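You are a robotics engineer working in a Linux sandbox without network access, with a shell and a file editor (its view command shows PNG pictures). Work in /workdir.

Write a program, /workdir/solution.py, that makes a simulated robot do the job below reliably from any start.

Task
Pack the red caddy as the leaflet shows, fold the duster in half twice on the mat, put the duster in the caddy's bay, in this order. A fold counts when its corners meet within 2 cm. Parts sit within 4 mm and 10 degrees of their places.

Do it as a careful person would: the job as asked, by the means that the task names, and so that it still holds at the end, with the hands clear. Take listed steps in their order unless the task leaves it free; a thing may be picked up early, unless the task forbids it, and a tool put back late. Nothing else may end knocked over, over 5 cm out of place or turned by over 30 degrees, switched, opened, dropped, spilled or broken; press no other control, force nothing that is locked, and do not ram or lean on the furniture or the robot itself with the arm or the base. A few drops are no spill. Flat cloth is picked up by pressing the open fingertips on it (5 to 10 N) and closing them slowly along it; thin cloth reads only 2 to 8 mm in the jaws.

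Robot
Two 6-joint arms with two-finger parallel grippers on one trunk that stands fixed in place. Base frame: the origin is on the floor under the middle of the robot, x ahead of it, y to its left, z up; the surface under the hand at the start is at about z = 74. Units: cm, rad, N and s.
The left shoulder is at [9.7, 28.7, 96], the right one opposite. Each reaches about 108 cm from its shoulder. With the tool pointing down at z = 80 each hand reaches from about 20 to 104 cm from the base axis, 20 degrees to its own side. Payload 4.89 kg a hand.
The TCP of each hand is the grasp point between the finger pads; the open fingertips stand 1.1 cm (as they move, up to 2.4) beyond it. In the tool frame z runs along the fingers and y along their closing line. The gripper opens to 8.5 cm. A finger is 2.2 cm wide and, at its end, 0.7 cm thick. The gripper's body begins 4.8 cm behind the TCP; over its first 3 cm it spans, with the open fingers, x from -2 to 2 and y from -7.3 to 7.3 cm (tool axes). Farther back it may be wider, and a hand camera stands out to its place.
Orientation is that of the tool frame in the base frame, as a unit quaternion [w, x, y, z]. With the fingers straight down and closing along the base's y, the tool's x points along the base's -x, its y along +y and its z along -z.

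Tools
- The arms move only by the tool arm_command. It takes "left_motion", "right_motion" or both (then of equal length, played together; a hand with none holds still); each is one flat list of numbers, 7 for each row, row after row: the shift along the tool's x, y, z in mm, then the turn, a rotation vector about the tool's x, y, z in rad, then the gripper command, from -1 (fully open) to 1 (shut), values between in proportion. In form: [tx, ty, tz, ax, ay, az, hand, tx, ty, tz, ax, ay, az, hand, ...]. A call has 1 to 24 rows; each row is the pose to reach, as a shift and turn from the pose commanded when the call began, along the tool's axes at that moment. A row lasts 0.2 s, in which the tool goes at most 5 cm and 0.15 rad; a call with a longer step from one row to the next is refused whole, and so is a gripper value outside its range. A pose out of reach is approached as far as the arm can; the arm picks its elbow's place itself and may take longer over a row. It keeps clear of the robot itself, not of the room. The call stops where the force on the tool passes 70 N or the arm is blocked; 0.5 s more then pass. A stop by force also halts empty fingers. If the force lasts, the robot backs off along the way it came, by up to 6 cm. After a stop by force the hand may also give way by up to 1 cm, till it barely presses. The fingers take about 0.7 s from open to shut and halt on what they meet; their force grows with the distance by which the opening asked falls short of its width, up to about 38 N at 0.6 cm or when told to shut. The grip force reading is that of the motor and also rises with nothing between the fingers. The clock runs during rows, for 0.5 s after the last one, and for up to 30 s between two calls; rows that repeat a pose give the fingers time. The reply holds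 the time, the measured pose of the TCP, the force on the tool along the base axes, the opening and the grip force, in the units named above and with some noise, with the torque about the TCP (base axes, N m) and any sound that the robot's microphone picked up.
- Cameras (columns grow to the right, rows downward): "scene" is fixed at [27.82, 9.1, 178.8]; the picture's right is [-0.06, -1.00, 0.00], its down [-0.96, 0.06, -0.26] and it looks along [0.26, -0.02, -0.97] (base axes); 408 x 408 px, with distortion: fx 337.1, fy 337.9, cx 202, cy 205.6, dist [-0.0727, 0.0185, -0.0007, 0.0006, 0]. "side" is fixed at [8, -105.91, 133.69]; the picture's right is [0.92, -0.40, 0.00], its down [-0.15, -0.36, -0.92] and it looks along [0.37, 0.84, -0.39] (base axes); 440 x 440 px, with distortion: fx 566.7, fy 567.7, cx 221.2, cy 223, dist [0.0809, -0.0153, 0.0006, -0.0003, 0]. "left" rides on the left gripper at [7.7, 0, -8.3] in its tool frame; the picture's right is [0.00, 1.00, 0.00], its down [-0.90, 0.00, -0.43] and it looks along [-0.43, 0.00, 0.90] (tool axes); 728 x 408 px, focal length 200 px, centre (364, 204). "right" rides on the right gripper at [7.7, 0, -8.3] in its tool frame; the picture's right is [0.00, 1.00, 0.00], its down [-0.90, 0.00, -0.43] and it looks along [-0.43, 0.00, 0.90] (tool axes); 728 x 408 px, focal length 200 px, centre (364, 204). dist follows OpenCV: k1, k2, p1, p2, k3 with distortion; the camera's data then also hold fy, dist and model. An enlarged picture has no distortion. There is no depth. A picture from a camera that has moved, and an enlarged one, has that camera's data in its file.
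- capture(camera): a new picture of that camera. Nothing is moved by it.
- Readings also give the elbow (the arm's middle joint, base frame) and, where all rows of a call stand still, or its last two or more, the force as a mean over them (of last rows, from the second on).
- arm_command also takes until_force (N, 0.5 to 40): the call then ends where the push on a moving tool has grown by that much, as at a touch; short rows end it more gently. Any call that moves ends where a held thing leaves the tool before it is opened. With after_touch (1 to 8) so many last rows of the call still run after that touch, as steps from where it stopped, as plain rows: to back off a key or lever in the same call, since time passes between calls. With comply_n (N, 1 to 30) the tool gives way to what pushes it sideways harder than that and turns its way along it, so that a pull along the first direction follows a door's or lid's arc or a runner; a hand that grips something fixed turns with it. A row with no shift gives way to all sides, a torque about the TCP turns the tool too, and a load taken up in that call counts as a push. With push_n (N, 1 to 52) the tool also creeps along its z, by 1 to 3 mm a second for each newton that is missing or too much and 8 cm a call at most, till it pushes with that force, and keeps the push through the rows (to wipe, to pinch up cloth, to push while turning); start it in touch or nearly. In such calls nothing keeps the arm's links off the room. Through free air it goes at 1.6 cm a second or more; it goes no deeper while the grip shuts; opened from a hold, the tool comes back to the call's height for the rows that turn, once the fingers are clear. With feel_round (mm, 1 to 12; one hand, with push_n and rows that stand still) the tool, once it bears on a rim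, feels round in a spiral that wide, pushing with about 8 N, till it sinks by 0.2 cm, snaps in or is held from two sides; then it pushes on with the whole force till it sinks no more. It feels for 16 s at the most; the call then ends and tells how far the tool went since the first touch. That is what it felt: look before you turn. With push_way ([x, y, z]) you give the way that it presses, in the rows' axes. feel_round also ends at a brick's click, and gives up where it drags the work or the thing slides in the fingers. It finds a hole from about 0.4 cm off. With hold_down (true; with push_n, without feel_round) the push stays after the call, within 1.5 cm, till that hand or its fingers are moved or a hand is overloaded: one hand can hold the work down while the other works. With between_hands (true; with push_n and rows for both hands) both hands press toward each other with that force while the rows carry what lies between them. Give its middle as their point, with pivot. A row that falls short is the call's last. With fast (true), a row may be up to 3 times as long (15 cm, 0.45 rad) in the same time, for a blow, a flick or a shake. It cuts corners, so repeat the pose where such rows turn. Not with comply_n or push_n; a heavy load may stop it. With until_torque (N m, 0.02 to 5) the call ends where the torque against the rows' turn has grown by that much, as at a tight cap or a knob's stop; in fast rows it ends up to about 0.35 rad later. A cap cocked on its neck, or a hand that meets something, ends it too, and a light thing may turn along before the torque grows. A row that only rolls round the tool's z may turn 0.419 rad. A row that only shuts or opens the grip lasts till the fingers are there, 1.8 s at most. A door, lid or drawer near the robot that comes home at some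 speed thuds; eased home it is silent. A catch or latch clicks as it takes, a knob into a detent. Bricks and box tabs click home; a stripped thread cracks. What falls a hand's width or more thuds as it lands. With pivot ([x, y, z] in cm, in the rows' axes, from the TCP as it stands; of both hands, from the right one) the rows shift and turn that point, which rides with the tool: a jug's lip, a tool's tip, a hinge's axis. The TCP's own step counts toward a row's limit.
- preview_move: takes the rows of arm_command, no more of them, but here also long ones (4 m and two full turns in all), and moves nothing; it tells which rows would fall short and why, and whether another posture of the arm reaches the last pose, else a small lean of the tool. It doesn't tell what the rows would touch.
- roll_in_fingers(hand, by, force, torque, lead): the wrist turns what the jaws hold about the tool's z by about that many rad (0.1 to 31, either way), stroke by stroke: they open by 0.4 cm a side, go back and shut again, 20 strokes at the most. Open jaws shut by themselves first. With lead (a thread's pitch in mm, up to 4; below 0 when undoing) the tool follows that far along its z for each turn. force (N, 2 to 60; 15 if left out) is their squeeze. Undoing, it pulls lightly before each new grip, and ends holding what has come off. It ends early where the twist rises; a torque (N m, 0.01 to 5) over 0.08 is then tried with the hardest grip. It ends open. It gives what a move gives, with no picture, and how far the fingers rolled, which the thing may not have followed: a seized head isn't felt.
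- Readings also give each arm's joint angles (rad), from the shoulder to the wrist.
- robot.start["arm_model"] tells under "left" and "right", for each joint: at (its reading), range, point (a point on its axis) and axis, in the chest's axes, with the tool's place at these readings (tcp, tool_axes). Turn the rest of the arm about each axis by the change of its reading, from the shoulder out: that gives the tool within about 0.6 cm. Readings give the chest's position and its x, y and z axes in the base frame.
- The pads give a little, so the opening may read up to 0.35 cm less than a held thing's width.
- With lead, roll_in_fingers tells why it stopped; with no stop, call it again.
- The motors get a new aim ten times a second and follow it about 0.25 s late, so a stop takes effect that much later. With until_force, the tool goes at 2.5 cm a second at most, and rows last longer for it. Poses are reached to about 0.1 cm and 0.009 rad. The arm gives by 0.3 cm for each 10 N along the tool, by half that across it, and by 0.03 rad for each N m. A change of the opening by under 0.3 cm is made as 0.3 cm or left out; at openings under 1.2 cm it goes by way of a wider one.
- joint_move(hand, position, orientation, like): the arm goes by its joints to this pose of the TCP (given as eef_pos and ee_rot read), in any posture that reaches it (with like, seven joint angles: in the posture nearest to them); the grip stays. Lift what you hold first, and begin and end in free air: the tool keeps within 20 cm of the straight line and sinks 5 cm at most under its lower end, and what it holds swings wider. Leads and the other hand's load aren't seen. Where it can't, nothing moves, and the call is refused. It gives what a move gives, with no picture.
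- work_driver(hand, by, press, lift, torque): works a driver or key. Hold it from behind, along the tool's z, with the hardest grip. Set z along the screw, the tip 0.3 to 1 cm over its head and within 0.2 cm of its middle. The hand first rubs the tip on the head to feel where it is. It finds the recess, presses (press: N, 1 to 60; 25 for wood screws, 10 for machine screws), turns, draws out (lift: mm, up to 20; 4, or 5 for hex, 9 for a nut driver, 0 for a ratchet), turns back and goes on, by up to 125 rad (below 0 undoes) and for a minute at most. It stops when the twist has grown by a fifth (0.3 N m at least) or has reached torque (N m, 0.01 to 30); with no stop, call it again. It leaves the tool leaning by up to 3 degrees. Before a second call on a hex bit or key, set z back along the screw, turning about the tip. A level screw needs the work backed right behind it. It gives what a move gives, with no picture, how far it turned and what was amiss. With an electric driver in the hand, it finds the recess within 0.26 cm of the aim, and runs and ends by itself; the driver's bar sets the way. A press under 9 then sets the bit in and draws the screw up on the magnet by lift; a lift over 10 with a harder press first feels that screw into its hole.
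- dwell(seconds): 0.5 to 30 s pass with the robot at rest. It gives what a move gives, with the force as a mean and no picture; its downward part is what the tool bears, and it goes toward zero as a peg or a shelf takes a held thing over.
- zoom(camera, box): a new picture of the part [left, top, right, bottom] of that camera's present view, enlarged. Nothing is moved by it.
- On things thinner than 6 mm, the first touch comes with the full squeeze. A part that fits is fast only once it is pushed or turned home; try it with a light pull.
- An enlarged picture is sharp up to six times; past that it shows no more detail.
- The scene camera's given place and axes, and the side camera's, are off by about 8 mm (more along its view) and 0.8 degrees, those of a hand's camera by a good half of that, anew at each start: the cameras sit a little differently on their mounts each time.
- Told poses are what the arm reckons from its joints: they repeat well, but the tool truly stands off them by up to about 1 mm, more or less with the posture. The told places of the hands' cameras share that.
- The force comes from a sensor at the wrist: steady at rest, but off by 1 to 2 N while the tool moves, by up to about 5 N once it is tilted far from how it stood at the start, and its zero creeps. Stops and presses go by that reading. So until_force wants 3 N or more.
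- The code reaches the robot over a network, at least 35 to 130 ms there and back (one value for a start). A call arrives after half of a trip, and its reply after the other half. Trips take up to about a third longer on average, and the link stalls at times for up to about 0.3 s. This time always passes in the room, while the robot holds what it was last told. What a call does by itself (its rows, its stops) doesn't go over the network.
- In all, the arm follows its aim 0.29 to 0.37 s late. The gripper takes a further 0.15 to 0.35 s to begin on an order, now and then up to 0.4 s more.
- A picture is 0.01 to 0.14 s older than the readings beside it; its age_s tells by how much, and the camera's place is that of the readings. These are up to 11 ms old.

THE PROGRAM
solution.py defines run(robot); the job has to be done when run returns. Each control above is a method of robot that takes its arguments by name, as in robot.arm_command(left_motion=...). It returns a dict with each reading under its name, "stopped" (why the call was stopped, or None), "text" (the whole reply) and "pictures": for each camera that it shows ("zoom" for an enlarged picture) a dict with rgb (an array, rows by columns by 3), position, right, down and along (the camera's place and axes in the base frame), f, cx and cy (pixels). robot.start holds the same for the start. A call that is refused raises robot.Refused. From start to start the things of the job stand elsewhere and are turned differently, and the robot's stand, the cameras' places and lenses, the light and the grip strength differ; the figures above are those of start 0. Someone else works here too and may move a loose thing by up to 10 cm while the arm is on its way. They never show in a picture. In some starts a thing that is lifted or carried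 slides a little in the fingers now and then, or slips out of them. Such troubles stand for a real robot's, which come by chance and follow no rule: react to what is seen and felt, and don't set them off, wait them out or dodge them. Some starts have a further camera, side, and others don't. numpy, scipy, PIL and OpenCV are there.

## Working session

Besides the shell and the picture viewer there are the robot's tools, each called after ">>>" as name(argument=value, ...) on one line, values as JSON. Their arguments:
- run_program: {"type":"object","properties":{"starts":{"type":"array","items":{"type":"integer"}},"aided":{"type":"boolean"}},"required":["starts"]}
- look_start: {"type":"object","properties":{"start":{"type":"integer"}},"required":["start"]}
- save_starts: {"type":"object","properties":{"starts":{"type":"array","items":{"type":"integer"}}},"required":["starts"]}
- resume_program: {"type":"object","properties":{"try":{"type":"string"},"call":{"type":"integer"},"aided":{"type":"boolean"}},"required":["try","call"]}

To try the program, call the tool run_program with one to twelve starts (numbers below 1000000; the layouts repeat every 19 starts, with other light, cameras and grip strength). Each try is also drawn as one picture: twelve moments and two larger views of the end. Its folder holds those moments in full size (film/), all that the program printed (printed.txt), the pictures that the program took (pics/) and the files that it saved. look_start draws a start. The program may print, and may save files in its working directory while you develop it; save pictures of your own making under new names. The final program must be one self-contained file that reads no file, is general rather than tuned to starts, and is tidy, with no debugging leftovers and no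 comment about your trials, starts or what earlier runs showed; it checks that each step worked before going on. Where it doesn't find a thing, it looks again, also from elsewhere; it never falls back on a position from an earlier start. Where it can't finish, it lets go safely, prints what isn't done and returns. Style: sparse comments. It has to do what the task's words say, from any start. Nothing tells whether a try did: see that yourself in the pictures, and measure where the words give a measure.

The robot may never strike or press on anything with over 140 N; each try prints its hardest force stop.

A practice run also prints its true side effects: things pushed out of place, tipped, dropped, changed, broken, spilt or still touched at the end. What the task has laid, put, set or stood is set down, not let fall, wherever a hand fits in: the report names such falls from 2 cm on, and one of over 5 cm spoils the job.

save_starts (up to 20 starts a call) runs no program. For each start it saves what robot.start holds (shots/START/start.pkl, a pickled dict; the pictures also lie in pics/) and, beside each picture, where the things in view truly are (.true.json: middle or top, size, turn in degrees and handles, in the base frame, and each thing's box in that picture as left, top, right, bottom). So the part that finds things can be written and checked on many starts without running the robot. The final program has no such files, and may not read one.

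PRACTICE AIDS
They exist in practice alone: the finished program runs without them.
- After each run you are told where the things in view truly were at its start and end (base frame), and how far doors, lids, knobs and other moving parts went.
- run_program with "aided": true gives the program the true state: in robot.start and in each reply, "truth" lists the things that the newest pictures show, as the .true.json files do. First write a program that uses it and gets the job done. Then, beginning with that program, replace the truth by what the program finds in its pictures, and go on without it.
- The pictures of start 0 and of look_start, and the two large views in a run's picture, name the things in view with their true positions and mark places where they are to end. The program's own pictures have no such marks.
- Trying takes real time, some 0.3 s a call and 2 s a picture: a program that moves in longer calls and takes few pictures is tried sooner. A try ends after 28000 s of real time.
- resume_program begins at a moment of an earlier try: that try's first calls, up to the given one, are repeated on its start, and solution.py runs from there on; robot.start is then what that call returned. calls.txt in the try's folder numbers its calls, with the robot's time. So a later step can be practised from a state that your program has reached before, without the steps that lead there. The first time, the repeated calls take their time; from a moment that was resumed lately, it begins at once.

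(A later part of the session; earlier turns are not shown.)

```bash
cd /workdir && wc -l src/*.py && cat w/build.sh && cat src/job.py && cat src/dbg.py && cat src/e36.py && cat w/p.py
```

```text
   248 src/cloth.py
   331 src/cloth_old.py
    67 src/dbg.py
    16 src/e1.py
    37 src/e10.py
    47 src/e11.py
    26 src/e12.py
    35 src/e13.py
    26 src/e14.py
    19 src/e15.py
    21 src/e16.py
    49 src/e17.py
    63 src/e18.py
    25 src/e19.py
    25 src/e2.py
    23 src/e20.py
    22 src/e21.py
    56 src/e22.py
    40 src/e23.py
    32 src/e24.py
    72 src/e25.py
    26 src/e26.py
    30 src/e27.py
    64 src/e28.py
    57 src/e29.py
    21 src/e3.py
     9 src/e30.py
    15 src/e31.py
    48 src/e32.py
    38 src/e33.py
    12 src/e34.py
    10 src/e35.py
     8 src/e36.py
    14 src/e4.py
    19 src/e5.py
    25 src/e6.py
    15 src/e7.py
    62 src/e8.py
    51 src/e9.py
   106 src/edges.py
    29 src/exp1.py
    27 src/exp10.py
    29 src/exp11.py
    48 src/exp12.py
    17 src/exp13.py
    83 src/exp14.py
    51 src/exp2.py
    24 src/exp3.py
    38 src/exp4.py
    42 src/exp5.py
    27 src/exp6.py
    30 src/exp7.py
    61 src/exp8.py
    53 src/exp9.py
   100 src/explib.py
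    32 src/explib2.py
    33 src/explib3.py
    20 src/explib4.py
    38 src/explib5.py
   290 src/fold.py
    69 src/job.py
    84 src/mat.py
   233 src/motion.py
   128 src/outline.py
   381 src/pack.py
    14 src/pack0.py
   171 src/things.py
   153 src/things_old.py
   117 src/view.py
  4332 total
cd /workdir; cat src/motion.py src/view.py src/edges.py src/things.py src/mat.py src/pack.py src/outline.py src/cloth.py src/fold.py src/job.py "$@" > solution.py; python -c "import solution"


class Job:
    def __init__(self, robot):
        self.rig = Rig(robot)
        self.scene, self.hand_camera = Camera(self.rig, 'scene'), Camera(self.rig, 'right', self.rig.right)
        self.left_camera = Camera(self.rig, 'left', self.rig.left)
        self.caddy = self.mat = None
        self.packer = Packer(self)

    def stand_aside(self, arm):
        arm.follow(dict(pos=at(arm.pos, max(arm.pos[2], 104))), dict(pos=[36, arm.side * 60, 106], rot=tool_down(0)))

    def sightings(self):
        """Pictures of the table, the cheapest first."""
        if self.caddy is not None:
            self.packer.look_from_above(self.caddy, 28)
        yield self.hand_camera.whole()
        yield self.scene.whole()
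        self.stand_aside(self.rig.right)
        yield self.scene.whole()
        for spot in ((55, -30), (75, -30), (60, 0)):
            self.rig.right.move([*spot, 108], tool_down(0), hold=1)
            yield self.hand_camera.whole()

    def find_caddy(self):
        for view in self.sightings():
            caddy = spot_caddy(view)
            if caddy is None:
                continue
            self.packer.look_from_above(caddy, 28, caddy[2])
            self.caddy = spot_caddy(self.hand_camera.whole())
            if self.caddy is not None:
                return
        raise Failed('the caddy was not found')

    def find_mat(self):
        for aside in (28, 0, -28):
            self.packer.look_from_above(place(self.caddy, (0, aside)), 32, width=0.0)
            self.mat = spot_mat(self.hand_camera.whole(), self.caddy)
            if self.mat is not None:
                return
        raise Failed('the mat was not found')

    def pack_caddy(self):
        self.find_caddy()
        home = self.caddy
        self.packer.slide_caddy(self.packer.nearest_workplace())
        self.packer.calibrate()
        self.find_mat()
        log('mat', self.mat, 'home', home)  #DBG
        self.packer.pack_all()
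        self.packer.slide_caddy(home)

    def truth(self):  #DBG
        return {t['name']: t for t in self.rig.reply.get('truth', [])}  #DBG

    def note(self, tag, part):  #DBG
        t = self.truth().get(part.name)  #DBG
        log(part.name[:8], tag, 't', self.rig.reply['clock'], 'w', self.rig.right.opening, f'lean {tilt(self.rig.right.rot):.2f}', part.pos.round(2), *([(t['centre'] - part.pos).round(2), t['yaw'], t['tilt']] if t else []))  #DBG


def run(robot):
    job = Job(robot)
    try:
        job.stand_aside(job.rig.left)
        job.pack_caddy()
    except Failed as trouble:
        print(f'Not done: {trouble}.')


import pickle
def _truth(s): return {t['name']: t for t in s.rig.reply.get('truth', [])}
def _corners(s):
    d=_truth(s).get('duster'); return np.array(d['own_corners'],float) if d else None
def _spread(s):
    c=_corners(s)
    if c is None: return None
    return np.sort(np.linalg.norm(c[:,None]-c,axis=2)[np.triu_indices(4,1)]).round(1).tolist()
def _show(s,tag):
    d=_truth(s).get('duster') or {}
    c=_corners(s); f=getattr(s,'frame',None)
    if c is None or f is None: return log(tag,'t',s.rig.reply['clock'],d.get('own_corners'),d.get('lies_open'),_spread(s))
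    o,a,b,names=f
    log(tag,f"t{s.rig.reply['clock']:.0f}",' '.join(f"{names[i]}({(c[i,:2]-o)@a:.1f},{(c[i,:2]-o)@b:.1f},{c[i,2]-74.5:.1f})" for i in sorted(range(4),key=lambda i:names[i])),_spread(s)[-1] if _spread(s)[-1]<12 else _spread(s)[:2])
def _rel(s,a):
    c=_corners(s)
    if c is None: return ''
    d=c-(a.read('eef_pos')+a.rot[:,2]*2.4)
    return [(i,(a.rot.T@d[i]).round(1).tolist()) for i in range(4) if norm(d[i])<5]
REC=[]
def _keep(s,tag,view,**more):
    pic={k:v for k,v in view.picture.items() if k!='rgb'}
    pic['png']=cv2.imencode('.png',view.rgb)[1]
    REC.append(dict(tag=tag,pic=pic,origin=view.origin,axes=view.axes,c=_corners(s),t=s.rig.reply['clock'],mat=s.mat,caddy=s.caddy,**more))
    pickle.dump(REC,open('rec.pkl','wb'))
Job.corners,Job.spread,Job.show,Job.rel,Job.keep=_corners,_spread,_show,_rel,_keep
def from_truth(robot):
    job=Job(robot); job.scene.whole(); T=_truth(job)
    job.mat=np.r_[T['mat']['top'][:2],np.radians(T['mat']['yaw']+90)]
    c=T['breakdown caddy']; job.caddy=np.r_[c['centre'][:2],np.radians(c['yaw']+90)]
    for a in (job.rig.left,job.rig.right): a.width=a.opening
    return job

def name_corners(job,way):
    """T/B by height within each pair; a = leading end in fold 2."""
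    c=job.corners(); on=np.array([-way[1],way[0]]); order=np.argsort(c[:,:2]@on); names={}
    for end,pair in (('b',order[:2]),('a',order[2:])):
        lo,hi=sorted(pair,key=lambda i:c[i,2]); names[lo]='B'+end; names[hi]='T'+end
    return names
def strip_setup(robot,flipb=False):
    job=from_truth(robot); d=Duster(job); job.side=Camera(job.rig,'side'); job.lcam=Camera(job.rig,'left',job.rig.left)
    d.park()
    v=job.scene.close_up(place(job.mat,block((0,0),(22,22),74,76))); job.scene.fix=calibrate_on_mat([v.picture],job.mat)
    way=heading(job.mat[2]+0.75*np.pi)[:2]; on=np.array([-way[1],way[0]])
    names=name_corners(job,way)
    if flipb: names={i:{'Tb':'Bb','Bb':'Tb'}.get(n,n) for i,n in names.items()}
    job.ix={n:i for i,n in names.items()}
    job.frame=(job.mat[:2],-on,-way,names); job.show('start')
    return job,d,d.outline(View(v.picture,job.scene.fix)),way,on
def stack_setup(robot,names={0:'Bb',1:'Tb',2:'Ta',3:'Ba'}):
    job=from_truth(robot); d=Duster(job); job.side=Camera(job.rig,'side')
    v=job.scene.close_up(place(job.mat,block((0,0),(22,22),74,76))); job.scene.fix=calibrate_on_mat([v.picture],job.mat)
    way=heading(job.mat[2]+0.75*np.pi)[:2]; on=np.array([-way[1],way[0]])
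    job.ix={n:i for i,n in names.items()}
    job.frame=(job.mat[:2],-on,-way,names); job.show('start')
    return job,d,d.outline(View(v.picture,job.scene.fix)),way,on
def _name_corners(job,d,o):
    c=job.corners(); job.names=job.frame=None
    if c is None: return log('FLAT')
    l=local(np.r_[o.centre,d.site[2]],c); s=[norm(c[i,:2]-c[(i+1)%4,:2]) for i in range(4)]
    names={i:('T' if l[i,0]>0 else 'B')+('b' if l[i,1]>0 else 'a') for i in range(4)}
    if len(set(names.values()))<4: names=dict(enumerate(('Ta','Tb','Ba','Bb')))
    log('FLAT',list(names.values()),np.round(s,1),'diag %.1f %.1f'%(norm(c[0,:2]-c[2,:2]),norm(c[1,:2]-c[3,:2])),'z',(c[:,2]-74.6).round(1),'t',job.rig.reply['clock'])
    job.names=names; job.frame=(d.site[:2],-d.second_way,-d.first_way,names)
Job.name_corners=_name_corners; Job.names=None

def run(robot):
    job=from_truth(robot); job.hand_camera.fix=np.array(FIX); d=Duster(job); d.hands.park()
    job.scene.fix=calibrate_on_mat([job.scene.close_up(place(job.mat,block((0,0),(22,24),74,76))).picture],job.mat)
    if NAMES:
        job.names=dict(enumerate(NAMES)); job.frame=(d.site[:2],-d.second_way,-d.first_way,job.names)
        strip=d.even_hems(); strip and d.fold_again(strip) and d.even_corners()
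    else: d.fold(None)
FIX=[-0.006, 0.013, -0.0, 0.408, 0.086, 0.407]; CYCLES=4; UNTIL=750
VAR1=dict(short=(1.9,2.3),slow=(0,1)); VAR=dict(inset=(1.35,1.65),asym=(0.0,1.0),cin=(1.6,2.1)); VAR3=dict(inset=(1.5,2.5),press=(-0.03,0.08),most=(1.0,1.5))
```

```bash
cd /workdir && cat src/fold.py
```

```text
RIM = 1.0


class Duster:
    """Spreads the duster, folds it twice and puts it away."""

    def __init__(self, job):
        self.job, self.rig, self.hands = job, job.rig, ClothHands(job)
        self.site, self.arms = self.hands.site, self.hands.arms
        self.rig.soft_work, self.held = True, None
        self.first_way = flat(0.75 * np.pi)
        self.second_way = leftward(self.first_way)

    def silhouette(self, view):
        blobs = cv2.findContours(yellow(view.rgb), cv2.RETR_EXTERNAL, cv2.CHAIN_APPROX_NONE)[0]
        outlines = [Outline(view.on_level(blob[:, 0], CLOTH_LEVEL + 0.2)[:, :2], view) for blob in blobs
                    if cv2.contourArea(blob) > 150 and in_picture(view, blob[:, 0], 1).all()]
        return max((outline for outline in outlines if 70 < outline.area < 950 and norm(outline.centre - self.site[:2]) < 62),
                   key=lambda outline: outline.area, default=None)

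    def look(self, near=None):
        self.hands.park()
        scene = self.job.scene
        outline = self.silhouette(scene.close_up(block(self.site if near is None else near, (24, 24), TABLE, TABLE)))
        for view in () if outline else self.job.sightings():
            rough = self.silhouette(view)
            if rough:
                self.hands.park()
                return self.silhouette(scene.close_up(block(rough.centre, (24, 24), TABLE, TABLE))) or rough
        if not outline:
            raise Failed('the duster was not found')
        return outline

    def look_closely(self, near=None):
        outline = self.look(near)
        around = outline.centre + 1.3 * (outline.points - outline.centre)
        return self.silhouette(self.job.scene.close_up(np.insert(around, 2, CLOTH_LEVEL, axis=1))) or outline

    def unevenness(self, outline):
        """How far the sides and how far the tips are from those of the duster lying flat, in cm."""
        q = outline.quadrangle(self.site[2])
        sides = np.linalg.norm(q - np.roll(q, 1, 0), axis=1)
        border = np.array([np.linspace(a, b, 10, endpoint=False) for a, b in zip(q, np.roll(q, 1, 0))])
        gaps = np.linalg.norm(border[:, :, None] - outline.points, axis=-1).min(-1)
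        log(f'   sides {sides.round(1)} gaps {gaps[:, 0].round(1)} {gaps[:, 2:9].max():.1f} skew {norm(q[0] - q[2]) - norm(q[1] - q[3]):.1f}')  #DBG
        skew = abs(norm(q[0] - q[2]) - norm(q[1] - q[3]))
        return max(0.7 * (DUSTER_SIDE - sides.min()), gaps[:, 2:9].max(), 0.45 * skew), gaps[:, 0].max()

    def iron(self, outline, unroll):
        """Draws the corners out square. A tip tucked under is rolled out by shifting the whole duster away from it."""
        middle, ahead, _ = outline.frame(self.site[2])
        q, outs = outline.quadrangle(self.site[2]), [flat(bearing(ahead) + np.pi / 4 + k * np.pi / 2) for k in range(4)]
        tips = [outline.leaves(corner - 5 * out, out) for corner, out in zip(q, outs)]
        gaps = [(corner - tip) @ out for corner, tip, out in zip(q, tips, outs)]
        missing = [max(0, DUSTER_SIDE / np.sqrt(2) - (tip - middle) @ out) for tip, out in zip(tips, outs)]

        def stroke(pair, plan):
            self.hands.iron({arm: (Spot(tips[k] - inset * outs[k], bearing(-outs[k])), tips[k] + (run - inset) * outs[k], press)
                             for arm, k in zip(self.arms, (pair, pair + 2)) for inset, run, press in [plan(k)]})

        worst = int(np.argmax(gaps))
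        shift = 2 * gaps[worst] + 0.5
        if unroll and gaps[worst] > 0.7 and outside(local(self.job.mat, q - shift * outs[worst]), MAT_SIZE).max() < 3:
            log('   unroll', worst, gaps[worst])  #DBG
            return stroke(worst % 2, lambda k: (gaps[k] + 0.65, -shift, 0.0) if k == worst else (2.5, shift + 0.4, 0.1))
        for pair in sorted((0, 1), key=lambda k: sum(missing[k::2])):
            if max(missing[pair::2]) >= min(0.6, max(missing)):
                stroke(pair, lambda k: (1.3, 1.3 + missing[k], 0.0))

    def best_edge(self, outline):
        """The two cleanest corners that lie an edge apart."""
        def flaw(k):
            was_held = self.held is not None and (outline.point(k) - outline.centre) @ unit(self.held - outline.centre) > 4
            return (abs(outline.corner(k)[0] - np.pi / 2) * 4 + 2 * was_held
                    + max(0, 14 - min(outline.straight(k, 1), outline.straight(k, -1))) / 5)

        flaws = {k: flaw(k) for k in outline.tips()}
        pairs = [(flaws[a] + flaws[b] + abs(norm(outline.point(a) - outline.point(b)) - DUSTER_SIDE) / 2, a, b)
                 for a, b in product(flaws, flaws) if a < b and norm(outline.point(a) - outline.point(b)) > 18]
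        return [outline.spot(k) for k in min(pairs)[1:]] if pairs else None

    def next_step(self, outline):
        """Names the step that leads on from a heap by way of a kite and a triangle to a square."""
        first, second = (outline.point(k) for k in outline.ends())
        apex = outline.point(outline.apex())
        if outside(local(self.job.mat, outline.centre), MAT_SIZE) > -4 or outside(local(self.job.caddy, outline.points), CADDY_SIZE).min() < -1.5:
            return 'fetch'
        if outline.area > 470 and self.best_edge(outline):
            return 'edge'
        if norm(first - second) < 32:
            return 'tip'
        wide = abs((apex - first) @ leftward(unit(second - first))) > 15
        return 'triangle' if wide and min(norm(apex - first), norm(apex - second)) > 21.5 else 'kite'

    def open_further(self, outline, step):
        """Does such a step; gives the place where the held part was laid."""
        hands, ends = self.hands, sorted(outline.ends(), key=lambda k: outline.corner(k)[0])
        if step == 'edge':
            return hands.lay_by_two(self.best_edge(outline), outline.centre)
        if step == 'triangle':
            return self.open_triangle(outline.spot(outline.apex(), 6), outline.point(ends[0]))
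        if step == 'kite':
            return hands.lay_by_two([outline.spot(k) for k in ends], outline.centre)
        if step == 'tip':
            end = ends[0] if self.held is None else max(ends, key=lambda k: norm(outline.point(k) - self.held))
            return hands.lay_by_one(outline.spot(end), AT_TIP, outline.centre)
        spots = [Spot(point, bearing(outline.centre - point)) for point in outline.points[::4]]
        spots = [spot for spot in spots if hands.is_free(spot.point + 2.5 * flat(spot.inward), 4.6)]
        if not spots:
            raise Failed('the duster lies where it cannot be taken')
        wanted = self.site[:2] if step == 'fetch' else outline.point(outline.apex())
        spot = min(spots, key=lambda spot: norm(spot.point - wanted))
        return hands.lay_by_one(spot, AT_HEAP if step == 'fetch' else (*ON_TOP, *AT_TIP), outline.centre)

    def open_triangle(self, apex, end):
        """Slides the upper of the two corners at the apex out beyond the lower one, and takes it with one end."""
        out = -flat(apex.inward)
        self.hands.slide({self.hands.arm_for(apex.point): (apex.point - 5 * out, 5.5 * out)})
        outline = self.look()
        corner = int((outline.points @ out).argmax())
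        self.job.show(f'   slid {(outline.point(corner) - apex.point) @ out:.1f}')  #DBG
        end = min(outline.ends(), key=lambda k: norm(outline.point(k) - end))
        return self.hands.lay_by_two([outline.spot(corner), outline.spot(end)], outline.centre)

    def spread_out(self, near=None):
        """Gives the outline once the duster lies flat on the mat."""
        steps, ironed = [], 0
        for _ in range(45):
            outline = self.look(near)
            self.job.show(f'round {len(steps)} area {outline.area:.0f}')  #DBG
            on_mat = outside(local(self.job.mat, outline.centre), MAT_SIZE) < -8
            bent, blunt = self.unevenness(outline) if outline.area > 640 and on_mat else (np.inf, np.inf)
            if max(bent, blunt) < 0.6 + 0.1 * ironed:
                return outline
            if ironed < 3 and bent < 3.0 - 0.6 * ironed:
                log('  iron', round(bent, 1), round(blunt, 1))  #DBG
                self.iron(outline, ironed == 1)
                ironed += 1
                continue
            if bent < 0.6 + 0.04 * len(steps) and blunt < 1.3 + 0.08 * len(steps):
                return outline
            step = self.next_step(outline)
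            if steps[-(4 if step == 'edge' else 2):] == [step] * (4 if step == 'edge' else 2):
                step = 'flank'
            log('  ' + step)  #DBG
            steps, ironed = steps + [step], 0
            self.held = self.open_further(outline, step)
            near = outline.centre if self.held is None else None
        raise Failed('the duster could not be spread out')

    def fold_once(self, outline):
        """Lifts the duster by the middles of two edges and lays it down doubled, the upper half a little short."""
        hands, (middle, ahead, across) = self.hands, outline.frame(self.site[2])
        middle = middle + 0.65 * RIM * ahead
        swing = wrap(bearing(self.first_way) - np.pi / 2 - bearing(across))
        aims = {arm: hands.aim(arm, outline.leaves(middle, arm.side * across) - arm.side * 1.4 * across,
                               bearing(across) + np.pi / 2, 5.6, arm.side * across, swing) for arm in self.arms}
        if not all(aims.values()):
            return False
        hands.touch(aims)
        hands.gather(self.arms, 0.25, 12, 2)
        return hands.lay_doubled(self.first_way, swing, self.site[:2] + 2 * self.first_way)

    def even_hems(self):
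        """Slides the upper half until it leaves an even rim of the lower half bare; gives the strip's outline, or None."""
        for attempt in range(6):
            strip = self.look_closely()
            q, (middle, way, onward) = strip.quadrangle(bearing(self.first_way)), strip.frame(bearing(self.first_way))
            self.job.keep('strip', strip.view, names=self.job.names, outline=strip.points)  #DBG
            if not (340 < strip.area < 470 and 25.5 < norm(q[0] + q[1] - q[2] - q[3]) / 2 < 30.5):
                return self.job.show(f'  STRIP bad {strip.area:.0f}')
            bare = top_layer_inset(strip.view, q[1], q[2], CLOTH_LEVEL + 0.3)
            if not bare.any():
                widths = [norm(strip.leaves(middle + x * onward, way) - strip.leaves(middle + x * onward, -way)) for x in (9.3, 0, -9.3)]
                bare = np.minimum(0, DUSTER_SIDE - 2 * np.array(widths))
            self.job.show(f'  STRIP {strip.area:.0f} bare {bare.round(1)}')  #DBG
            excess = bare - RIM
            if np.abs(excess[::2]).max() < 0.3 + 0.06 * attempt and abs(excess[1]) < 0.25 + 0.03 * attempt:
                return strip
            mean, slope, strokes = (excess.sum() + excess[1]) / 4, (excess[0] - excess[2]) / 18.6, {}
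            for arm in self.arms:
                x = -arm.side * 10.0
                pull = mean + slope * x
                from_crease = 10.5 if pull > -0.2 else 5.0
                point = strip.leaves(middle + x * onward, way) - (from_crease - max(0, pull) / 2) * way
                strokes[arm] = point, 1.1 * (-pull * way - slope * from_crease * onward)
            self.hands.slide(strokes)
        return None

    def hem_seen(self, hem, way):
        """The outermost edge near this point, as the right hand's camera sees it."""
        view = self.job.hand_camera.close_up(block(hem, (4, 4), CLOTH_LEVEL, CLOTH_LEVEL))
        self.job.keep('hem', view)  #DBG
        steps = np.arange(-3, 3, 0.05)
        points = hem + np.linspace(-3, 3, 9)[:, None, None] * leftward(way) + steps[:, None] * way
        seen = sample(yellow(view.rgb), view.project(np.insert(points, 2, CLOTH_LEVEL, axis=-1)))
        return hem + way * np.percentile(steps[seen.argmax(1)], 70)

    def hem_lengths(self, way):
        """How far the hem reaches from the right hand's fingertips to either side."""
        view, tip = self.job.hand_camera.whole(), self.hands.tip(self.rig.right)[:2]
        self.job.keep('ends', view, tip=tip, way=way)  #DBG
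        points = view.on_level(np.argwhere(yellow(view.rgb))[:, ::-1], CLOTH_LEVEL + 0.2)[:, :2] - tip
        along = points[(np.abs(points @ way) < 2.5) & (np.linalg.norm(points, axis=1) < 17)] @ leftward(way)
        return np.array([along.max(initial=0), -along.min(initial=0)])

    def fold_again(self, strip):
        """The same across the strip. Fingers gather only what they touch, so one hand leans onto the bare rim."""
        hands, (left, right) = self.hands, self.arms
        middle, way, onward = strip.frame(bearing(self.first_way))
        hem, crease = (strip.leaves(middle, side * way) for side in (-1, 1))

        def aim(arm, edge, inset, lean):
            return hands.aim(arm, edge - arm.side * way * inset, bearing(onward), 5.6, arm.side * way, lean=lean)

        aims = {left: aim(left, crease, 1.6, 0.35), right: aim(right, hem, 1, 0.4)}
        if not all(aims.values()):
            return False
        hands.hover(aims, 8)
        hands.hover(aims, 3)
        aims[right] = aim(right, self.hem_seen(hem, way), 1.55, 0.4) or aims[right]
        hands.touch(aims, 3)
        log('  before', self.hem_lengths(way).round(1))  #DBG
        hands.gather(self.arms, 0.25, 12, 2, 2.8 * onward)
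        lengths = self.hem_lengths(way)
        self.job.show(f'  gathered {[a.opening for a in self.arms]} {lengths.round(1)}')  #DBG
        return hands.lay_doubled(onward, 0, self.site[:2] + 5 * onward)

    def top_tip(self, packet, way):
        """The outermost corner on the packet's open sides, and how far inside it the top layer's tip lies."""
        q, level = packet.quadrangle(bearing(way)), self.hands.level(packet.centre) + 0.7
        hem, end = top_layer_inset(packet.view, q[1], q[2], level), top_layer_inset(packet.view, q[2], q[3], level)
        _, way, onward = packet.frame(bearing(way))
        near = packet.points[np.linalg.norm(packet.points - q[2], axis=1) < 6]
        corner = q[2] if len(near) == 0 else (near @ way).min() * way + (near @ onward).min() * onward
        log('   insets', hem.round(1), end.round(1), 'size', np.ptp(packet.points @ way).round(1), np.ptp(packet.points @ onward).round(1))  #DBG
        return corner, max(0, 1.25 * hem[2] - 0.25 * hem[0]) * way + max(0, 1.25 * end[0] - 0.25 * end[2]) * onward

    def even_corners(self):
        """Draws the top layer's tip out to the others; gives the packet's outline and the gap that is left."""
        inward = unit(self.first_way + self.second_way)
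        for attempt in range(4):
            packet = self.look_closely()
            self.job.keep('packet', packet.view, names=self.job.names, outline=packet.points)  #DBG
            corner, gap = self.top_tip(packet, self.first_way)
            self.job.show(f'  PACKET {packet.area:.0f} gap {norm(gap):.1f}')  #DBG
            if not 160 < packet.area < 235:
                return packet, np.inf
            if attempt == 3 or not 1.15 < norm(gap) < 4:
                return packet, norm(gap)
            self.hands.slide({self.rig.left: (corner + gap + 2 * inward, -unit(gap) * min(1.6, norm(gap) - 0.5))}, 0.03)

    def put_in_bay(self, outline, high=4.2):
        """Draws the folded duster by its second crease over the rim, low enough for it to stay flat."""
        hands, arm, caddy = self.hands, self.rig.right, self.job.caddy
        middle, way, _ = outline.frame(bearing(self.second_way))
        bay, inward = place(caddy, BAY_PLACE), flat(caddy[2] - np.pi / 2)
        swing = wrap(bearing(inward) - bearing(way))
        aim = hands.aim(arm, outline.leaves(middle, way) - 2.3 * way, bearing(way), 6.0, swing=swing)
        if aim is None:
            return False
        aim['rot'] = turn(np.cross(UP, at(way, 0)) * 0.06) @ aim['rot']
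        hands.touch({arm: aim})
        hands.gather([arm], count=7, shift=-2.6 * way)
        log('   carry', arm.opening)  #DBG
        if not hands.holding([arm]):
            hands.release([arm])
            return False
        start, rot = hands.tip(arm)[:2], arm.rot
        knots = np.array([start, start + 6 * way, bay - 14 * inward, bay - 6 * inward])

        def leg(xy, height, share=1.0):
            return dict(**arm.leaning(at(xy, CLOTH_LEVEL + height), turn(UP * swing * share) @ rot), step=1.5)

        curve = [leg([(1 - t) ** 3, 3 * t * (1 - t) ** 2, 3 * t * t * (1 - t), t ** 3] @ knots, min(high, 1.5 + 5 * t), t)
                 for t in np.linspace(0, 1, 9)[1:]]
        landing = [leg(bay + along * inward, height) for along, height in ((0, high), (3, high - 1), (4.5, 1.5), (3, 0.6))]
        arm.follow(leg(start + way, 1.5, 0), *curve, *landing)
        hands.release([arm])
        return True

    def fold(self, near):
        """Gives the folded duster's outline and the gap between its corners."""
        outline = self.spread_out(near)
        self.job.name_corners(self, outline)  #DBG
        self.held = None
        strip = self.fold_once(outline) and self.even_hems()
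        return self.even_corners() if strip and self.fold_again(strip) else (None, np.inf)
```

```bash
cd /workdir && cat src/cloth.py src/outline.py
```

```text
# Ways to pinch: turn of the closing line from the tip's bisector, opening, and how far inside. A tip shut in the jaws stays crimped.
ACROSS, BROAD, WIDE = (np.pi / 2, 4.2, 1.8), (np.pi / 2, 5.5, 2.8), (0.0, 5.5, 2.2)
ON_TOP = (np.pi / 2, 6.0, 4.2), (0.0, 6.0, 5.2)
AT_TIP, AT_HEAP = (ACROSS, BROAD, *ON_TOP), (BROAD, *ON_TOP, WIDE)
EMPTY = 0.125


class ClothHands:
    """Pinching, sliding and laying cloth."""

    def __init__(self, job):
        self.job, self.rig = job, job.rig
        self.arms = self.rig.left, self.rig.right
        nearer = np.clip(local(job.mat, (55, job.mat[1])), (-1.8, -3.3), (1.8, 3.3))
        self.site = np.r_[place(job.mat, nearer), job.mat[2]]

    def park(self, arms=None):
        legs = {}
        for arm in arms or self.arms:
            spot = np.array([min(self.site[0] - 8, 58), self.site[1] + arm.side * 40, 99])
            level = tool_down(arm.radial(spot) - np.clip(arm.roll(arm.pos, arm.rot), -1.6, 1.6))
            high = arm.within_reach(at(arm.pos, max(arm.pos[2], 90)), arm.rot)
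            legs[arm] = [dict(pos=high), dict(pos=high + (spot - high) * [0.2, 0.6, 0.6]), dict(pos=spot, rot=level)]
        self.rig.together({arm: leg for arm, leg in legs.items() if norm(leg[-1]['pos'] - arm.pos) > 1} or legs)

    def level(self, point):
        if outside(local(self.job.caddy, point), CADDY_SIZE) < 0:
            return TABLE + BAY_FLOOR
        return CLOTH_LEVEL if outside(local(self.job.mat, point), MAT_SIZE) < 0.8 else TABLE

    def is_free(self, point, room):
        """Whether fingers that need this much room keep off the caddy's walls and parts."""
        point = local(self.job.caddy, point)
        return outside(point, CADDY_SIZE) > room or outside(point - BAY_PLACE, BAY_SIZE) < -room

    @staticmethod
    def tip(arm):
        return arm.pos + arm.rot[:, 2] * tip_length(0)

    @staticmethod
    def holding(arms):
        return all(arm.opening > EMPTY for arm in arms)

    def aim(self, arm, point, closing, width, away=None, swing=0.0, lean=0.0):
        """Pose that sets both open fingertips round the point; camera and wrist go toward `away` if the wrist allows."""
        def cost(rot):
            roll = arm.roll(at(point, 77), rot)
            toward = 0 if away is None else rot[:2, 0] @ unit(away)
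            return 10 * max(0, abs(roll) - 2.7, abs(roll - swing) - 2.6) + 0.2 * abs(roll) - toward

        upright = min((tool_down(closing + side * np.pi / 2) for side in (1, -1)), key=cost)
        axis = upright[:, 1] * (np.sign(np.cross(UP, at(away, 0)) @ upright[:, 1]) if lean else 1)
        for more in sorted(np.arange(-0.6, 0.61, 0.05), key=abs):
            rot = turn(axis * (lean + more)) @ upright
            pos = at(point, self.level(point) + 1.1 * abs(rot[2, 0])) - rot[:, 2] * tip_length(width)
            if min(arm.slack(pos + height * UP, rot) for height in (0, 3)) > 0.7:
                return dict(pos=pos, rot=rot, width=width)
        return None

    def hover(self, aims, high):
        self.rig.together({arm: [dict(pos=at(arm.pos, max(arm.pos[2], aim['pos'][2] + 3))),
                                 {**aim, 'pos': arm.within_reach(aim['pos'] + high * UP, aim['rot'], 0.7)}] for arm, aim in aims.items()})

    def touch(self, aims, high=8.0):
        self.hover(aims, high)
        self.rig.together({arm: [dict(pos=aim['pos'] + 1.5 * UP, step=3)] for arm, aim in aims.items()})
        self.land(aims)

    def land(self, aims):
        for (arm, aim), force in product(aims.items(), (3, 6)):
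            if force == 3 or arm.pos[2] - aim['pos'][2] > 0.6:
                arm.move(aim['pos'] - 0.7 * UP, step=0.3, until_force=force)

    def draw(self, shifts, lift=4.0):
        """Presses by the downward part of each shift, slides by the rest and lifts."""
        self.rig.together({arm: [dict(pos=arm.pos + shift * UP), dict(pos=arm.pos + shift, step=0.55), dict(count=2),
                                 dict(pos=arm.pos + at(shift, lift), step=1.5)] for arm, shift in shifts.items()})

    def gather(self, arms, press=0.3, count=6, lag=0, shift=(0, 0)):
        """Presses the open fingertips down and shuts them along the cloth; the hand rises `lag` rows after them as they lengthen."""
        shares = np.clip(np.arange(-lag, count + lag + 1) / count, 0, 1)
        self.rig.play({arm: [(arm.pos + at(np.multiply(shift, late), -press)
                              - arm.rot[:, 2] * (tip_length(arm.width * (1 - late)) - tip_length(arm.width)), arm.rot, arm.width * (1 - share))
                             for late, share in zip(shares, shares[lag:])] for arm in arms})

    def release(self, arms, width=3.0):
        self.rig.together({arm: [dict(width=width), dict(pos=arm.pos - 4 * arm.rot[:, 2], step=1.5),
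                                 dict(pos=arm.within_reach(arm.pos - 4 * arm.rot[:, 2] + 4 * UP, arm.rot))] for arm in arms})

    def pinch(self, arm, spot, ways, away=None, swing=0.0):
        for angle, width, inset in ways:
            point = spot.point + inset * flat(spot.inward)
            aim = self.aim(arm, point, spot.inward + angle, width, away, swing)
            if aim is None or not self.is_free(point, width / 2 + 1.3):
                continue
            self.touch({arm: aim}, 3.5 if norm(self.tip(arm)[:2] - point) < 4 else 9)
            self.gather([arm], count=2)
            arm.move(arm.pos + 2.5 * UP, step=1.3)
            log(f'   pinch {arm.name} {angle:.1f} {width} {inset} w {arm.opening} {self.job.rel(arm)}')  #DBG
            if self.holding([arm]):
                return True
        return False

    def pinch_two(self, spots):
        """Pinches two spots, one with each hand; gives the hands' axes at the pinch, or None."""
        def cost(arms):
            apart = sum(arm.side * spot.point for arm, spot in zip(arms, spots))
            facing = bearing(apart) - np.pi / 2
            poses = {arm: (at(spot.point, 77), tool_down(facing - arm.side * np.pi / 2)) for arm, spot in zip(arms, spots)}
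            return (abs(wrap(facing - self.site[2] / 2)) + 0.2 * max(0, 4 - self.rig.clearance(*(poses[arm] for arm in self.arms)))
                    + 0.2 * sum(max(0, 1 - arm.slack(*pose)) for arm, pose in poses.items()))

        first, second = min((self.arms, self.arms[::-1]), key=cost)
        apart = first.side * (spots[0].point - spots[1].point)
        swing = wrap(self.site[2] - bearing(apart) + np.pi / 2)
        if not self.pinch(first, spots[0], AT_TIP, first.side * apart, swing):
            return None
        upright, lean = {first: first.rot}, np.clip((26 - norm(apart)) / 20, 0, 0.75)
        if lean > 0.05:
            first.move(**first.leaning(self.tip(first), turn(np.cross(UP, at(first.side * unit(apart), 0)) * lean) @ first.rot))
        if not self.pinch(second, spots[1], AT_TIP, second.side * apart, swing):
            first.move(first.pos - 1.8 * UP, step=1)
            return self.release([first])
        upright[second] = second.rot
        return {arm: turn(UP * (bearing(rot[:, 1]) - np.pi / 2)) @ tool_down(0) for arm, rot in upright.items()}

    def lay_by_two(self, spots, centre):
        """Hangs the cloth taut between both hands, shakes it out and draws it onto the mat; gives the place of the held edge."""
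        upright = self.pinch_two(spots)
        if not upright:
            return None
        left, right = (self.tip(arm)[:2] for arm in self.arms)
        middle, gap, facing = (left + right) / 2, max(norm(left - right), 21), bearing(left - right) - np.pi / 2
        way = -1 if (centre - middle) @ flat(facing) > 0 else 1
        swing, top = wrap(self.site[2] - facing), DUSTER_SIDE + 2

        def stage(xy, height, gap, share=1.0, **pace):
            side = heading(facing + swing * share + np.pi / 2) * gap / 2
            return {arm: dict(**arm.leaning(at(xy, CLOTH_LEVEL + height) + arm.side * side, turn(UP * swing * share) @ upright[arm]), **pace)
                    for arm in self.arms}

        def go(stages, **options):
            return self.rig.together({arm: [s[arm] for s in stages] for arm in self.arms}, **options)

        def along(distance):
            return place(self.site, [way * distance, np.interp(distance, (-12, 4), (3, 0))])

        lifted, start = middle + 0.7 * (centre - middle), along(-17)
        stages = [stage(lifted, share * top, gap, 0, step=3) for share in (0.7, 1)]
        stages += [stage(lifted + (start - lifted) * t, top, gap, t) for t in np.linspace(0, 1, 2 + int(abs(swing) / 0.3))[1:]]
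        go(stages + stages[-1:] * 2)
        go([stage(start, top, 33.5, step=0.4)], until_force=3)
        gap = norm(self.tip(self.arms[0]) - self.tip(self.arms[1])) - 0.8
        log(f'   taut {gap:.1f} way {way} {[a.opening for a in self.arms]}')  #DBG
        diagonal = gap > 28.3
        go([stage(start, top, gap)])
        if self.holding(self.arms):
            go([stage(along(s - 16), top + 2, gap, step=14) for s in (-3, -3, 7, 7, -3, -3, 7, 7, 0, 0, 0, 0, 0)], fast=True)
        if not self.holding(self.arms):
            log('   LOST')  #DBG
            empty, other = sorted(self.arms, key=lambda arm: arm.opening)
            self.park([empty])
            return self.draw_out(other, self.tip(other)) if self.holding([other]) else None
        landing = ((-12, 17, 3), (4, 5, 3), (9, 2.5, 2), (8.5, 0.7, 1)) if diagonal else ((-17, top - 2.5, 2.5), (-7, top - 7, 2.5), (8, 8, 3), (14.3, 2.8, 2), (13.2, 0.7, 0.8))
        go([stage(along(distance), height, gap, step=step) for distance, height, step in landing])
        self.release(self.arms)
        return along(landing[-1][0])

    def arm_for(self, point):
        return max(self.arms, key=lambda arm: min(2, arm.slack(at(point, 78), tool_down(0))) + 0.02 * arm.side * (local(self.site, point)[1] + 10))

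    def lay_by_one(self, spot, ways, centre):
        arm = self.arm_for(spot.point)
        return self.draw_out(arm, centre) if self.pinch(arm, spot, ways) else None

    def draw_out(self, arm, centre):
        """Hangs the cloth from one hand and draws it out across the mat; gives the place of the held end."""
        start, end = place(self.site, [10 * arm.side, 22]), place(self.site, [-9 * arm.side, -13])
        way, rot = unit(end - start), tool_down(bearing(arm.rot[:, 1]) - np.pi / 2)
        swing = np.clip(arm.roll(at(start, 110), rot), -2.2, 2.2) - arm.roll(at(start, 110), rot)
        arm.follow(dict(**arm.leaning(at(centre, 100), rot), step=3), *(
            dict(**arm.leaning(at(xy, CLOTH_LEVEL + height), turn(-UP * swing) @ rot), step=step, count=count) for xy, height, step, count in
            ((start, 39, 4, 1), (start, 39, 4, 3), (start + 7 * way, 32, 2.5, 1), (end - 8 * way, 7, 3, 1), (end + way, 3, 2, 1), (end, 0.8, 1, 1))))
        self.release([arm])
        return end

    def lay_doubled(self, way, swing=0.0, centre=None, drop=11.3):
        """Lifts the ridge that both hands hold until its two halves hang, and draws them out flat behind it."""
        self.rig.together({arm: [dict(count=2)] for arm in self.arms})
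        log('   ridge', [a.opening for a in self.arms])  #DBG
        if not self.holding(self.arms):
            self.release(self.arms)
            return False
        tips, rots = {arm: self.tip(arm)[:2] for arm in self.arms}, {arm: arm.rot for arm in self.arms}
        middle, over = sum(tips.values()) / 2, np.cross(UP, at(way, 0))

        def go(*stages):
            legs = {arm: [] for arm in self.arms}
            for (xy, height, share, tilt, step), arm in product(stages, self.arms):
                spin = turn(UP * swing * share)
                tip = at(xy, CLOTH_LEVEL + height) + spin @ at(tips[arm] - middle, 0)
                legs[arm].append(dict(**arm.leaning(tip, turn(over * tilt) @ spin @ rots[arm], 1.0), step=step))
            self.rig.together(legs)

        end = (self.site[:2] if centre is None else centre) + (drop / 2 - 1) * way
        start = end - 22 * way
        go((middle, drop + 5, 0, 0, 1.5), *((middle + (start - middle) * t, drop + 5, t, 0, 2.5) for t in (0.5, 1, 1, 1)))
        self.job.show('   hang')  #DBG
        go(*((end - back * way, height, 1, tilt, 1.2) for back, height, tilt in
             ((22, drop + 1, 0), (12, drop - 2, 0.25), (6, drop / 2 + 0.4, 0.45), (0, 1.6, 0.7))))
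        held = self.holding(self.arms)
        self.job.show(f'   laid {[a.opening for a in self.arms]}')  #DBG
        self.release(self.arms, 2.4)
        return held

    def iron(self, strokes):
        """Comes down on tips from outside, which uncurls them, and draws the fingertips to their goals; strokes holds a Spot, a goal and a press for each arm."""
        aims, outs = {}, {arm: -flat(stroke[0].inward) for arm, stroke in strokes.items()}
        for arm, (spot, goal, _) in strokes.items():
            farther = max((spot.point, goal), key=lambda point: norm(point - arm.shoulder[:2]))
            aim = self.aim(arm, farther, spot.inward, 0.0, outs[arm])
            if aim and self.is_free(goal, 1.8):
                aims[arm] = {**aim, 'pos': aim['pos'] + at(spot.point - farther, 0)}
        if len(aims) == 2 and self.rig.clearance(*((aims[arm]['pos'], aims[arm]['rot']) for arm in self.arms)) < 3:
            for arm in self.arms:
                self.park()
                self.iron({arm: strokes[arm]})
        elif aims:
            above = {arm: aim['pos'] + at(2 * outs[arm], 0) for arm, aim in aims.items()}
            self.hover({arm: {**aim, 'pos': above[arm]} for arm, aim in aims.items()}, 5)
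            self.rig.together({arm: [dict(pos=above[arm] + 2.5 * UP, step=2), dict(pos=aim['pos'] + 0.6 * UP, step=0.8)] for arm, aim in aims.items()})
            self.land(aims)
            self.draw({arm: at(strokes[arm][1] - strokes[arm][0].point, -strokes[arm][2]) for arm in aims})

    def slide(self, strokes, press=0.08):
        """Presses fingertips on the top layer and slides it; strokes holds a point and a shift for each arm."""
        aims = {}
        for arm, (point, shift) in strokes.items():
            farther = max((point, point + shift), key=lambda p: norm(p - arm.shoulder[:2]))
            options = (self.aim(arm, farther, bearing(arm.rot[:, 1]) + angle, 0.0, arm.rot[:2, 0]) for angle in (0, 0.6, -0.6, 1.2, -1.2))
            aim = next(filter(None, options), None)
            if aim:
                aims[arm] = {**aim, 'pos': aim['pos'] + at(point - farther, 0)}
        if aims:
            self.touch(aims, 6)
            self.draw({arm: at(strokes[arm][1], -press) for arm in aims})


DUSTER_SIDE, CLOTH_LEVEL = 27.8, TABLE + MAT_TOP


def yellow(rgb):
    hsv = cv2.cvtColor(cv2.GaussianBlur(rgb, (0, 0), 0.8), cv2.COLOR_RGB2HSV)
    return ((hsv[..., 0] > 16) & (hsv[..., 0] < 38) & (hsv[..., 1] > 70)).astype(np.uint8)


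def flat(angle):
    return heading(angle)[:2]


def leftward(way):
    return np.array([-way[1], way[0]])


class Spot:
    """A point on the duster's edge, with the bearing from it into the cloth."""

    def __init__(self, point, inward):
        self.point, self.inward = np.array(point, float), float(inward)


class Outline:
    """The duster's silhouette, counter-clockwise in even steps."""
    STEP = 0.25

    def __init__(self, points, view=None):
        self.view = view
        area = cv2.contourArea(points.astype(np.float32), oriented=True)
        points = gaussian_filter1d(points if area > 0 else points[::-1], 1.0, axis=0, mode='wrap')
        closed = np.vstack([points, points[:1]])
        run = np.r_[0, np.linalg.norm(np.diff(closed, axis=0), axis=1).cumsum()]
        steps = np.arange(0, run[-1], self.STEP)
        self.points = np.stack([np.interp(steps, run, closed[:, i]) for i in (0, 1)], 1)
        moments = cv2.moments(self.points.astype(np.float32))
        self.area, self.centre = abs(area), np.array([moments['m10'], moments['m01']]) / moments['m00']

    def point(self, k, onward=0.0):
        return self.points[(k + np.round(np.divide(onward, self.STEP)).astype(int)) % len(self.points)]

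    def nearest(self, point):
        return int(np.linalg.norm(self.points - point, axis=1).argmin())

    def corner(self, k, span=4.0):
        """Inner angle and inward bisector at point k."""
        ahead, behind = self.point(k, span) - self.point(k, 0.5), self.point(k, -span) - self.point(k, -0.5)
        first = np.arctan2(ahead[..., 1], ahead[..., 0])
        angle = (np.arctan2(behind[..., 1], behind[..., 0]) - first) % (2 * np.pi)
        return angle, first + angle / 2

    def spot(self, k, span=3.0):
        return Spot(self.point(k), self.corner(k, span)[1])

    def tips(self, bluntest=2.6):
        index = np.arange(len(self.points))
        bulge = np.linalg.norm(self.points - (self.point(index, 2.0) + self.point(index, -2.0)) / 2, axis=1)
        bulge[self.corner(index, 2.0)[0] > np.pi] = 0
        peaks = index[(bulge == maximum_filter1d(bulge, 21, mode='wrap')) & (bulge > 0)]
        return [k for k in peaks if self.corner(k)[0] < bluntest]

    def straight(self, k, way, tolerance=0.8):
        """How far the outline runs straight on from point k."""
        for length in np.arange(3, 45, 0.5):
            run = self.point(k, way * np.arange(1, length, 0.5)) - self.point(k, way * 1.0)
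            if np.abs(run @ leftward(unit(run[-1]))).max() > tolerance:
                break
        return length - 1

    def ends(self):
        """The two points that lie farthest apart."""
        first = self.nearest(self.points[np.linalg.norm(self.points - self.centre, axis=1).argmax()])
        second = int(np.linalg.norm(self.points - self.points[first], axis=1).argmax())
        return int(np.linalg.norm(self.points - self.points[second], axis=1).argmax()), second

    def apex(self):
        """The point farthest from the line between the ends."""
        first, second = (self.point(k) for k in self.ends())
        return int(np.abs((self.points - first) @ leftward(unit(second - first))).argmax())

    def quadrangle(self, yaw):
        """Corners of the quadrangle that fits the straight parts, seen along yaw: far left, near left, near right, far right."""
        centre, _, angle = cv2.minAreaRect(self.points.astype(np.float32))
        pose = np.array([*centre, yaw + wrap(np.radians(angle) - yaw, np.pi / 2)])
        points = local(pose, self.points)
        half, lines = np.abs(points).max(0), []
        for axis, sign in ((0, 1), (1, 1), (0, -1), (1, -1)):
            on = points[(sign * points[:, axis] > 0.3 * half[axis]) & (np.abs(points[:, 1 - axis]) < 0.7 * half[1 - axis])]
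            slope, offset = theilslopes(on[:, axis], on[:, 1 - axis], method='joint')[:2] if len(on) > 4 else (0, sign * half[axis])
            lines.append([*np.roll([1, -slope], axis), offset])
        pairs = np.stack([lines, np.roll(lines, -1, 0)], 1)
        return place(pose, np.linalg.solve(pairs[..., :2], pairs[..., 2:])[..., 0])

    def frame(self, yaw):
        """Middle of that quadrangle and its directions ahead and to the left."""
        q = self.quadrangle(yaw)
        return q.mean(0), unit(q[0] + q[3] - q[1] - q[2]), unit(q[0] + q[1] - q[2] - q[3])

    def leaves(self, origin, way):
        """Where a ray from inside leaves the silhouette."""
        offset = self.points - origin
        return self.points[(np.abs(offset @ leftward(way)) + 100 * (offset @ way < 0)).argmin()]


def top_layer_inset(view, start, end, level):
    """Along the side from start to end (cloth on its left): how far the top layer's edge lies inside the silhouette, near start, midway and near end."""
    along, pitch = unit(end - start), 0.06
    share, depth = np.linspace(0.08, 0.92, int(norm(end - start) / 0.15)), np.arange(-3, 8, pitch)
    points = start + share[:, None, None] * (end - start) + depth[:, None] * leftward(along)
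    pixels = view.project(np.insert(points, 2, level, axis=-1))
    cloth = sample(yellow(view.rgb), pixels) > 0
    light = gaussian_filter1d(sample(view.rgb[..., :2].astype(np.float32).mean(2), pixels), 2.0, axis=0)
    rise = gaussian_filter1d(light, 1.5, axis=1, order=1) - gaussian_filter1d(light, 6.0, axis=1, order=1)
    rim = depth[cloth.argmax(1)]
    inside = cloth & (depth > rim[:, None] + 0.3)
    strength = np.clip(rise / (1.5 * np.median(np.abs(rise[cloth & (depth > rim[:, None] + 1.5)]))), -3, 3) * inside
    lines = np.array(list(product(np.arange(-1, 6, 0.08), np.arange(-4, 4.1, 0.2), (0, 0.2, 0.4, 0.6))))
    shape = np.stack([np.ones_like(share), share - 0.5, (2 * share - 1) ** 2])
    columns = np.clip(np.round((lines @ shape - depth[0]) / pitch).astype(int), 0, len(depth) - 1)
    scores = strength[np.arange(len(share)), columns].mean(1)
    clear = scores > max(1.35, 0.7 * scores.max())
    if not clear.any():
        return np.zeros(3)
    innermost = clear & (lines[:, 0] > lines[clear, 0].max() - 0.3)
    inset = lines[np.where(innermost, scores, 0).argmax()] @ shape - rim
    return np.array([np.median(part) for part in np.array_split(inset, 5)[::2]])
```

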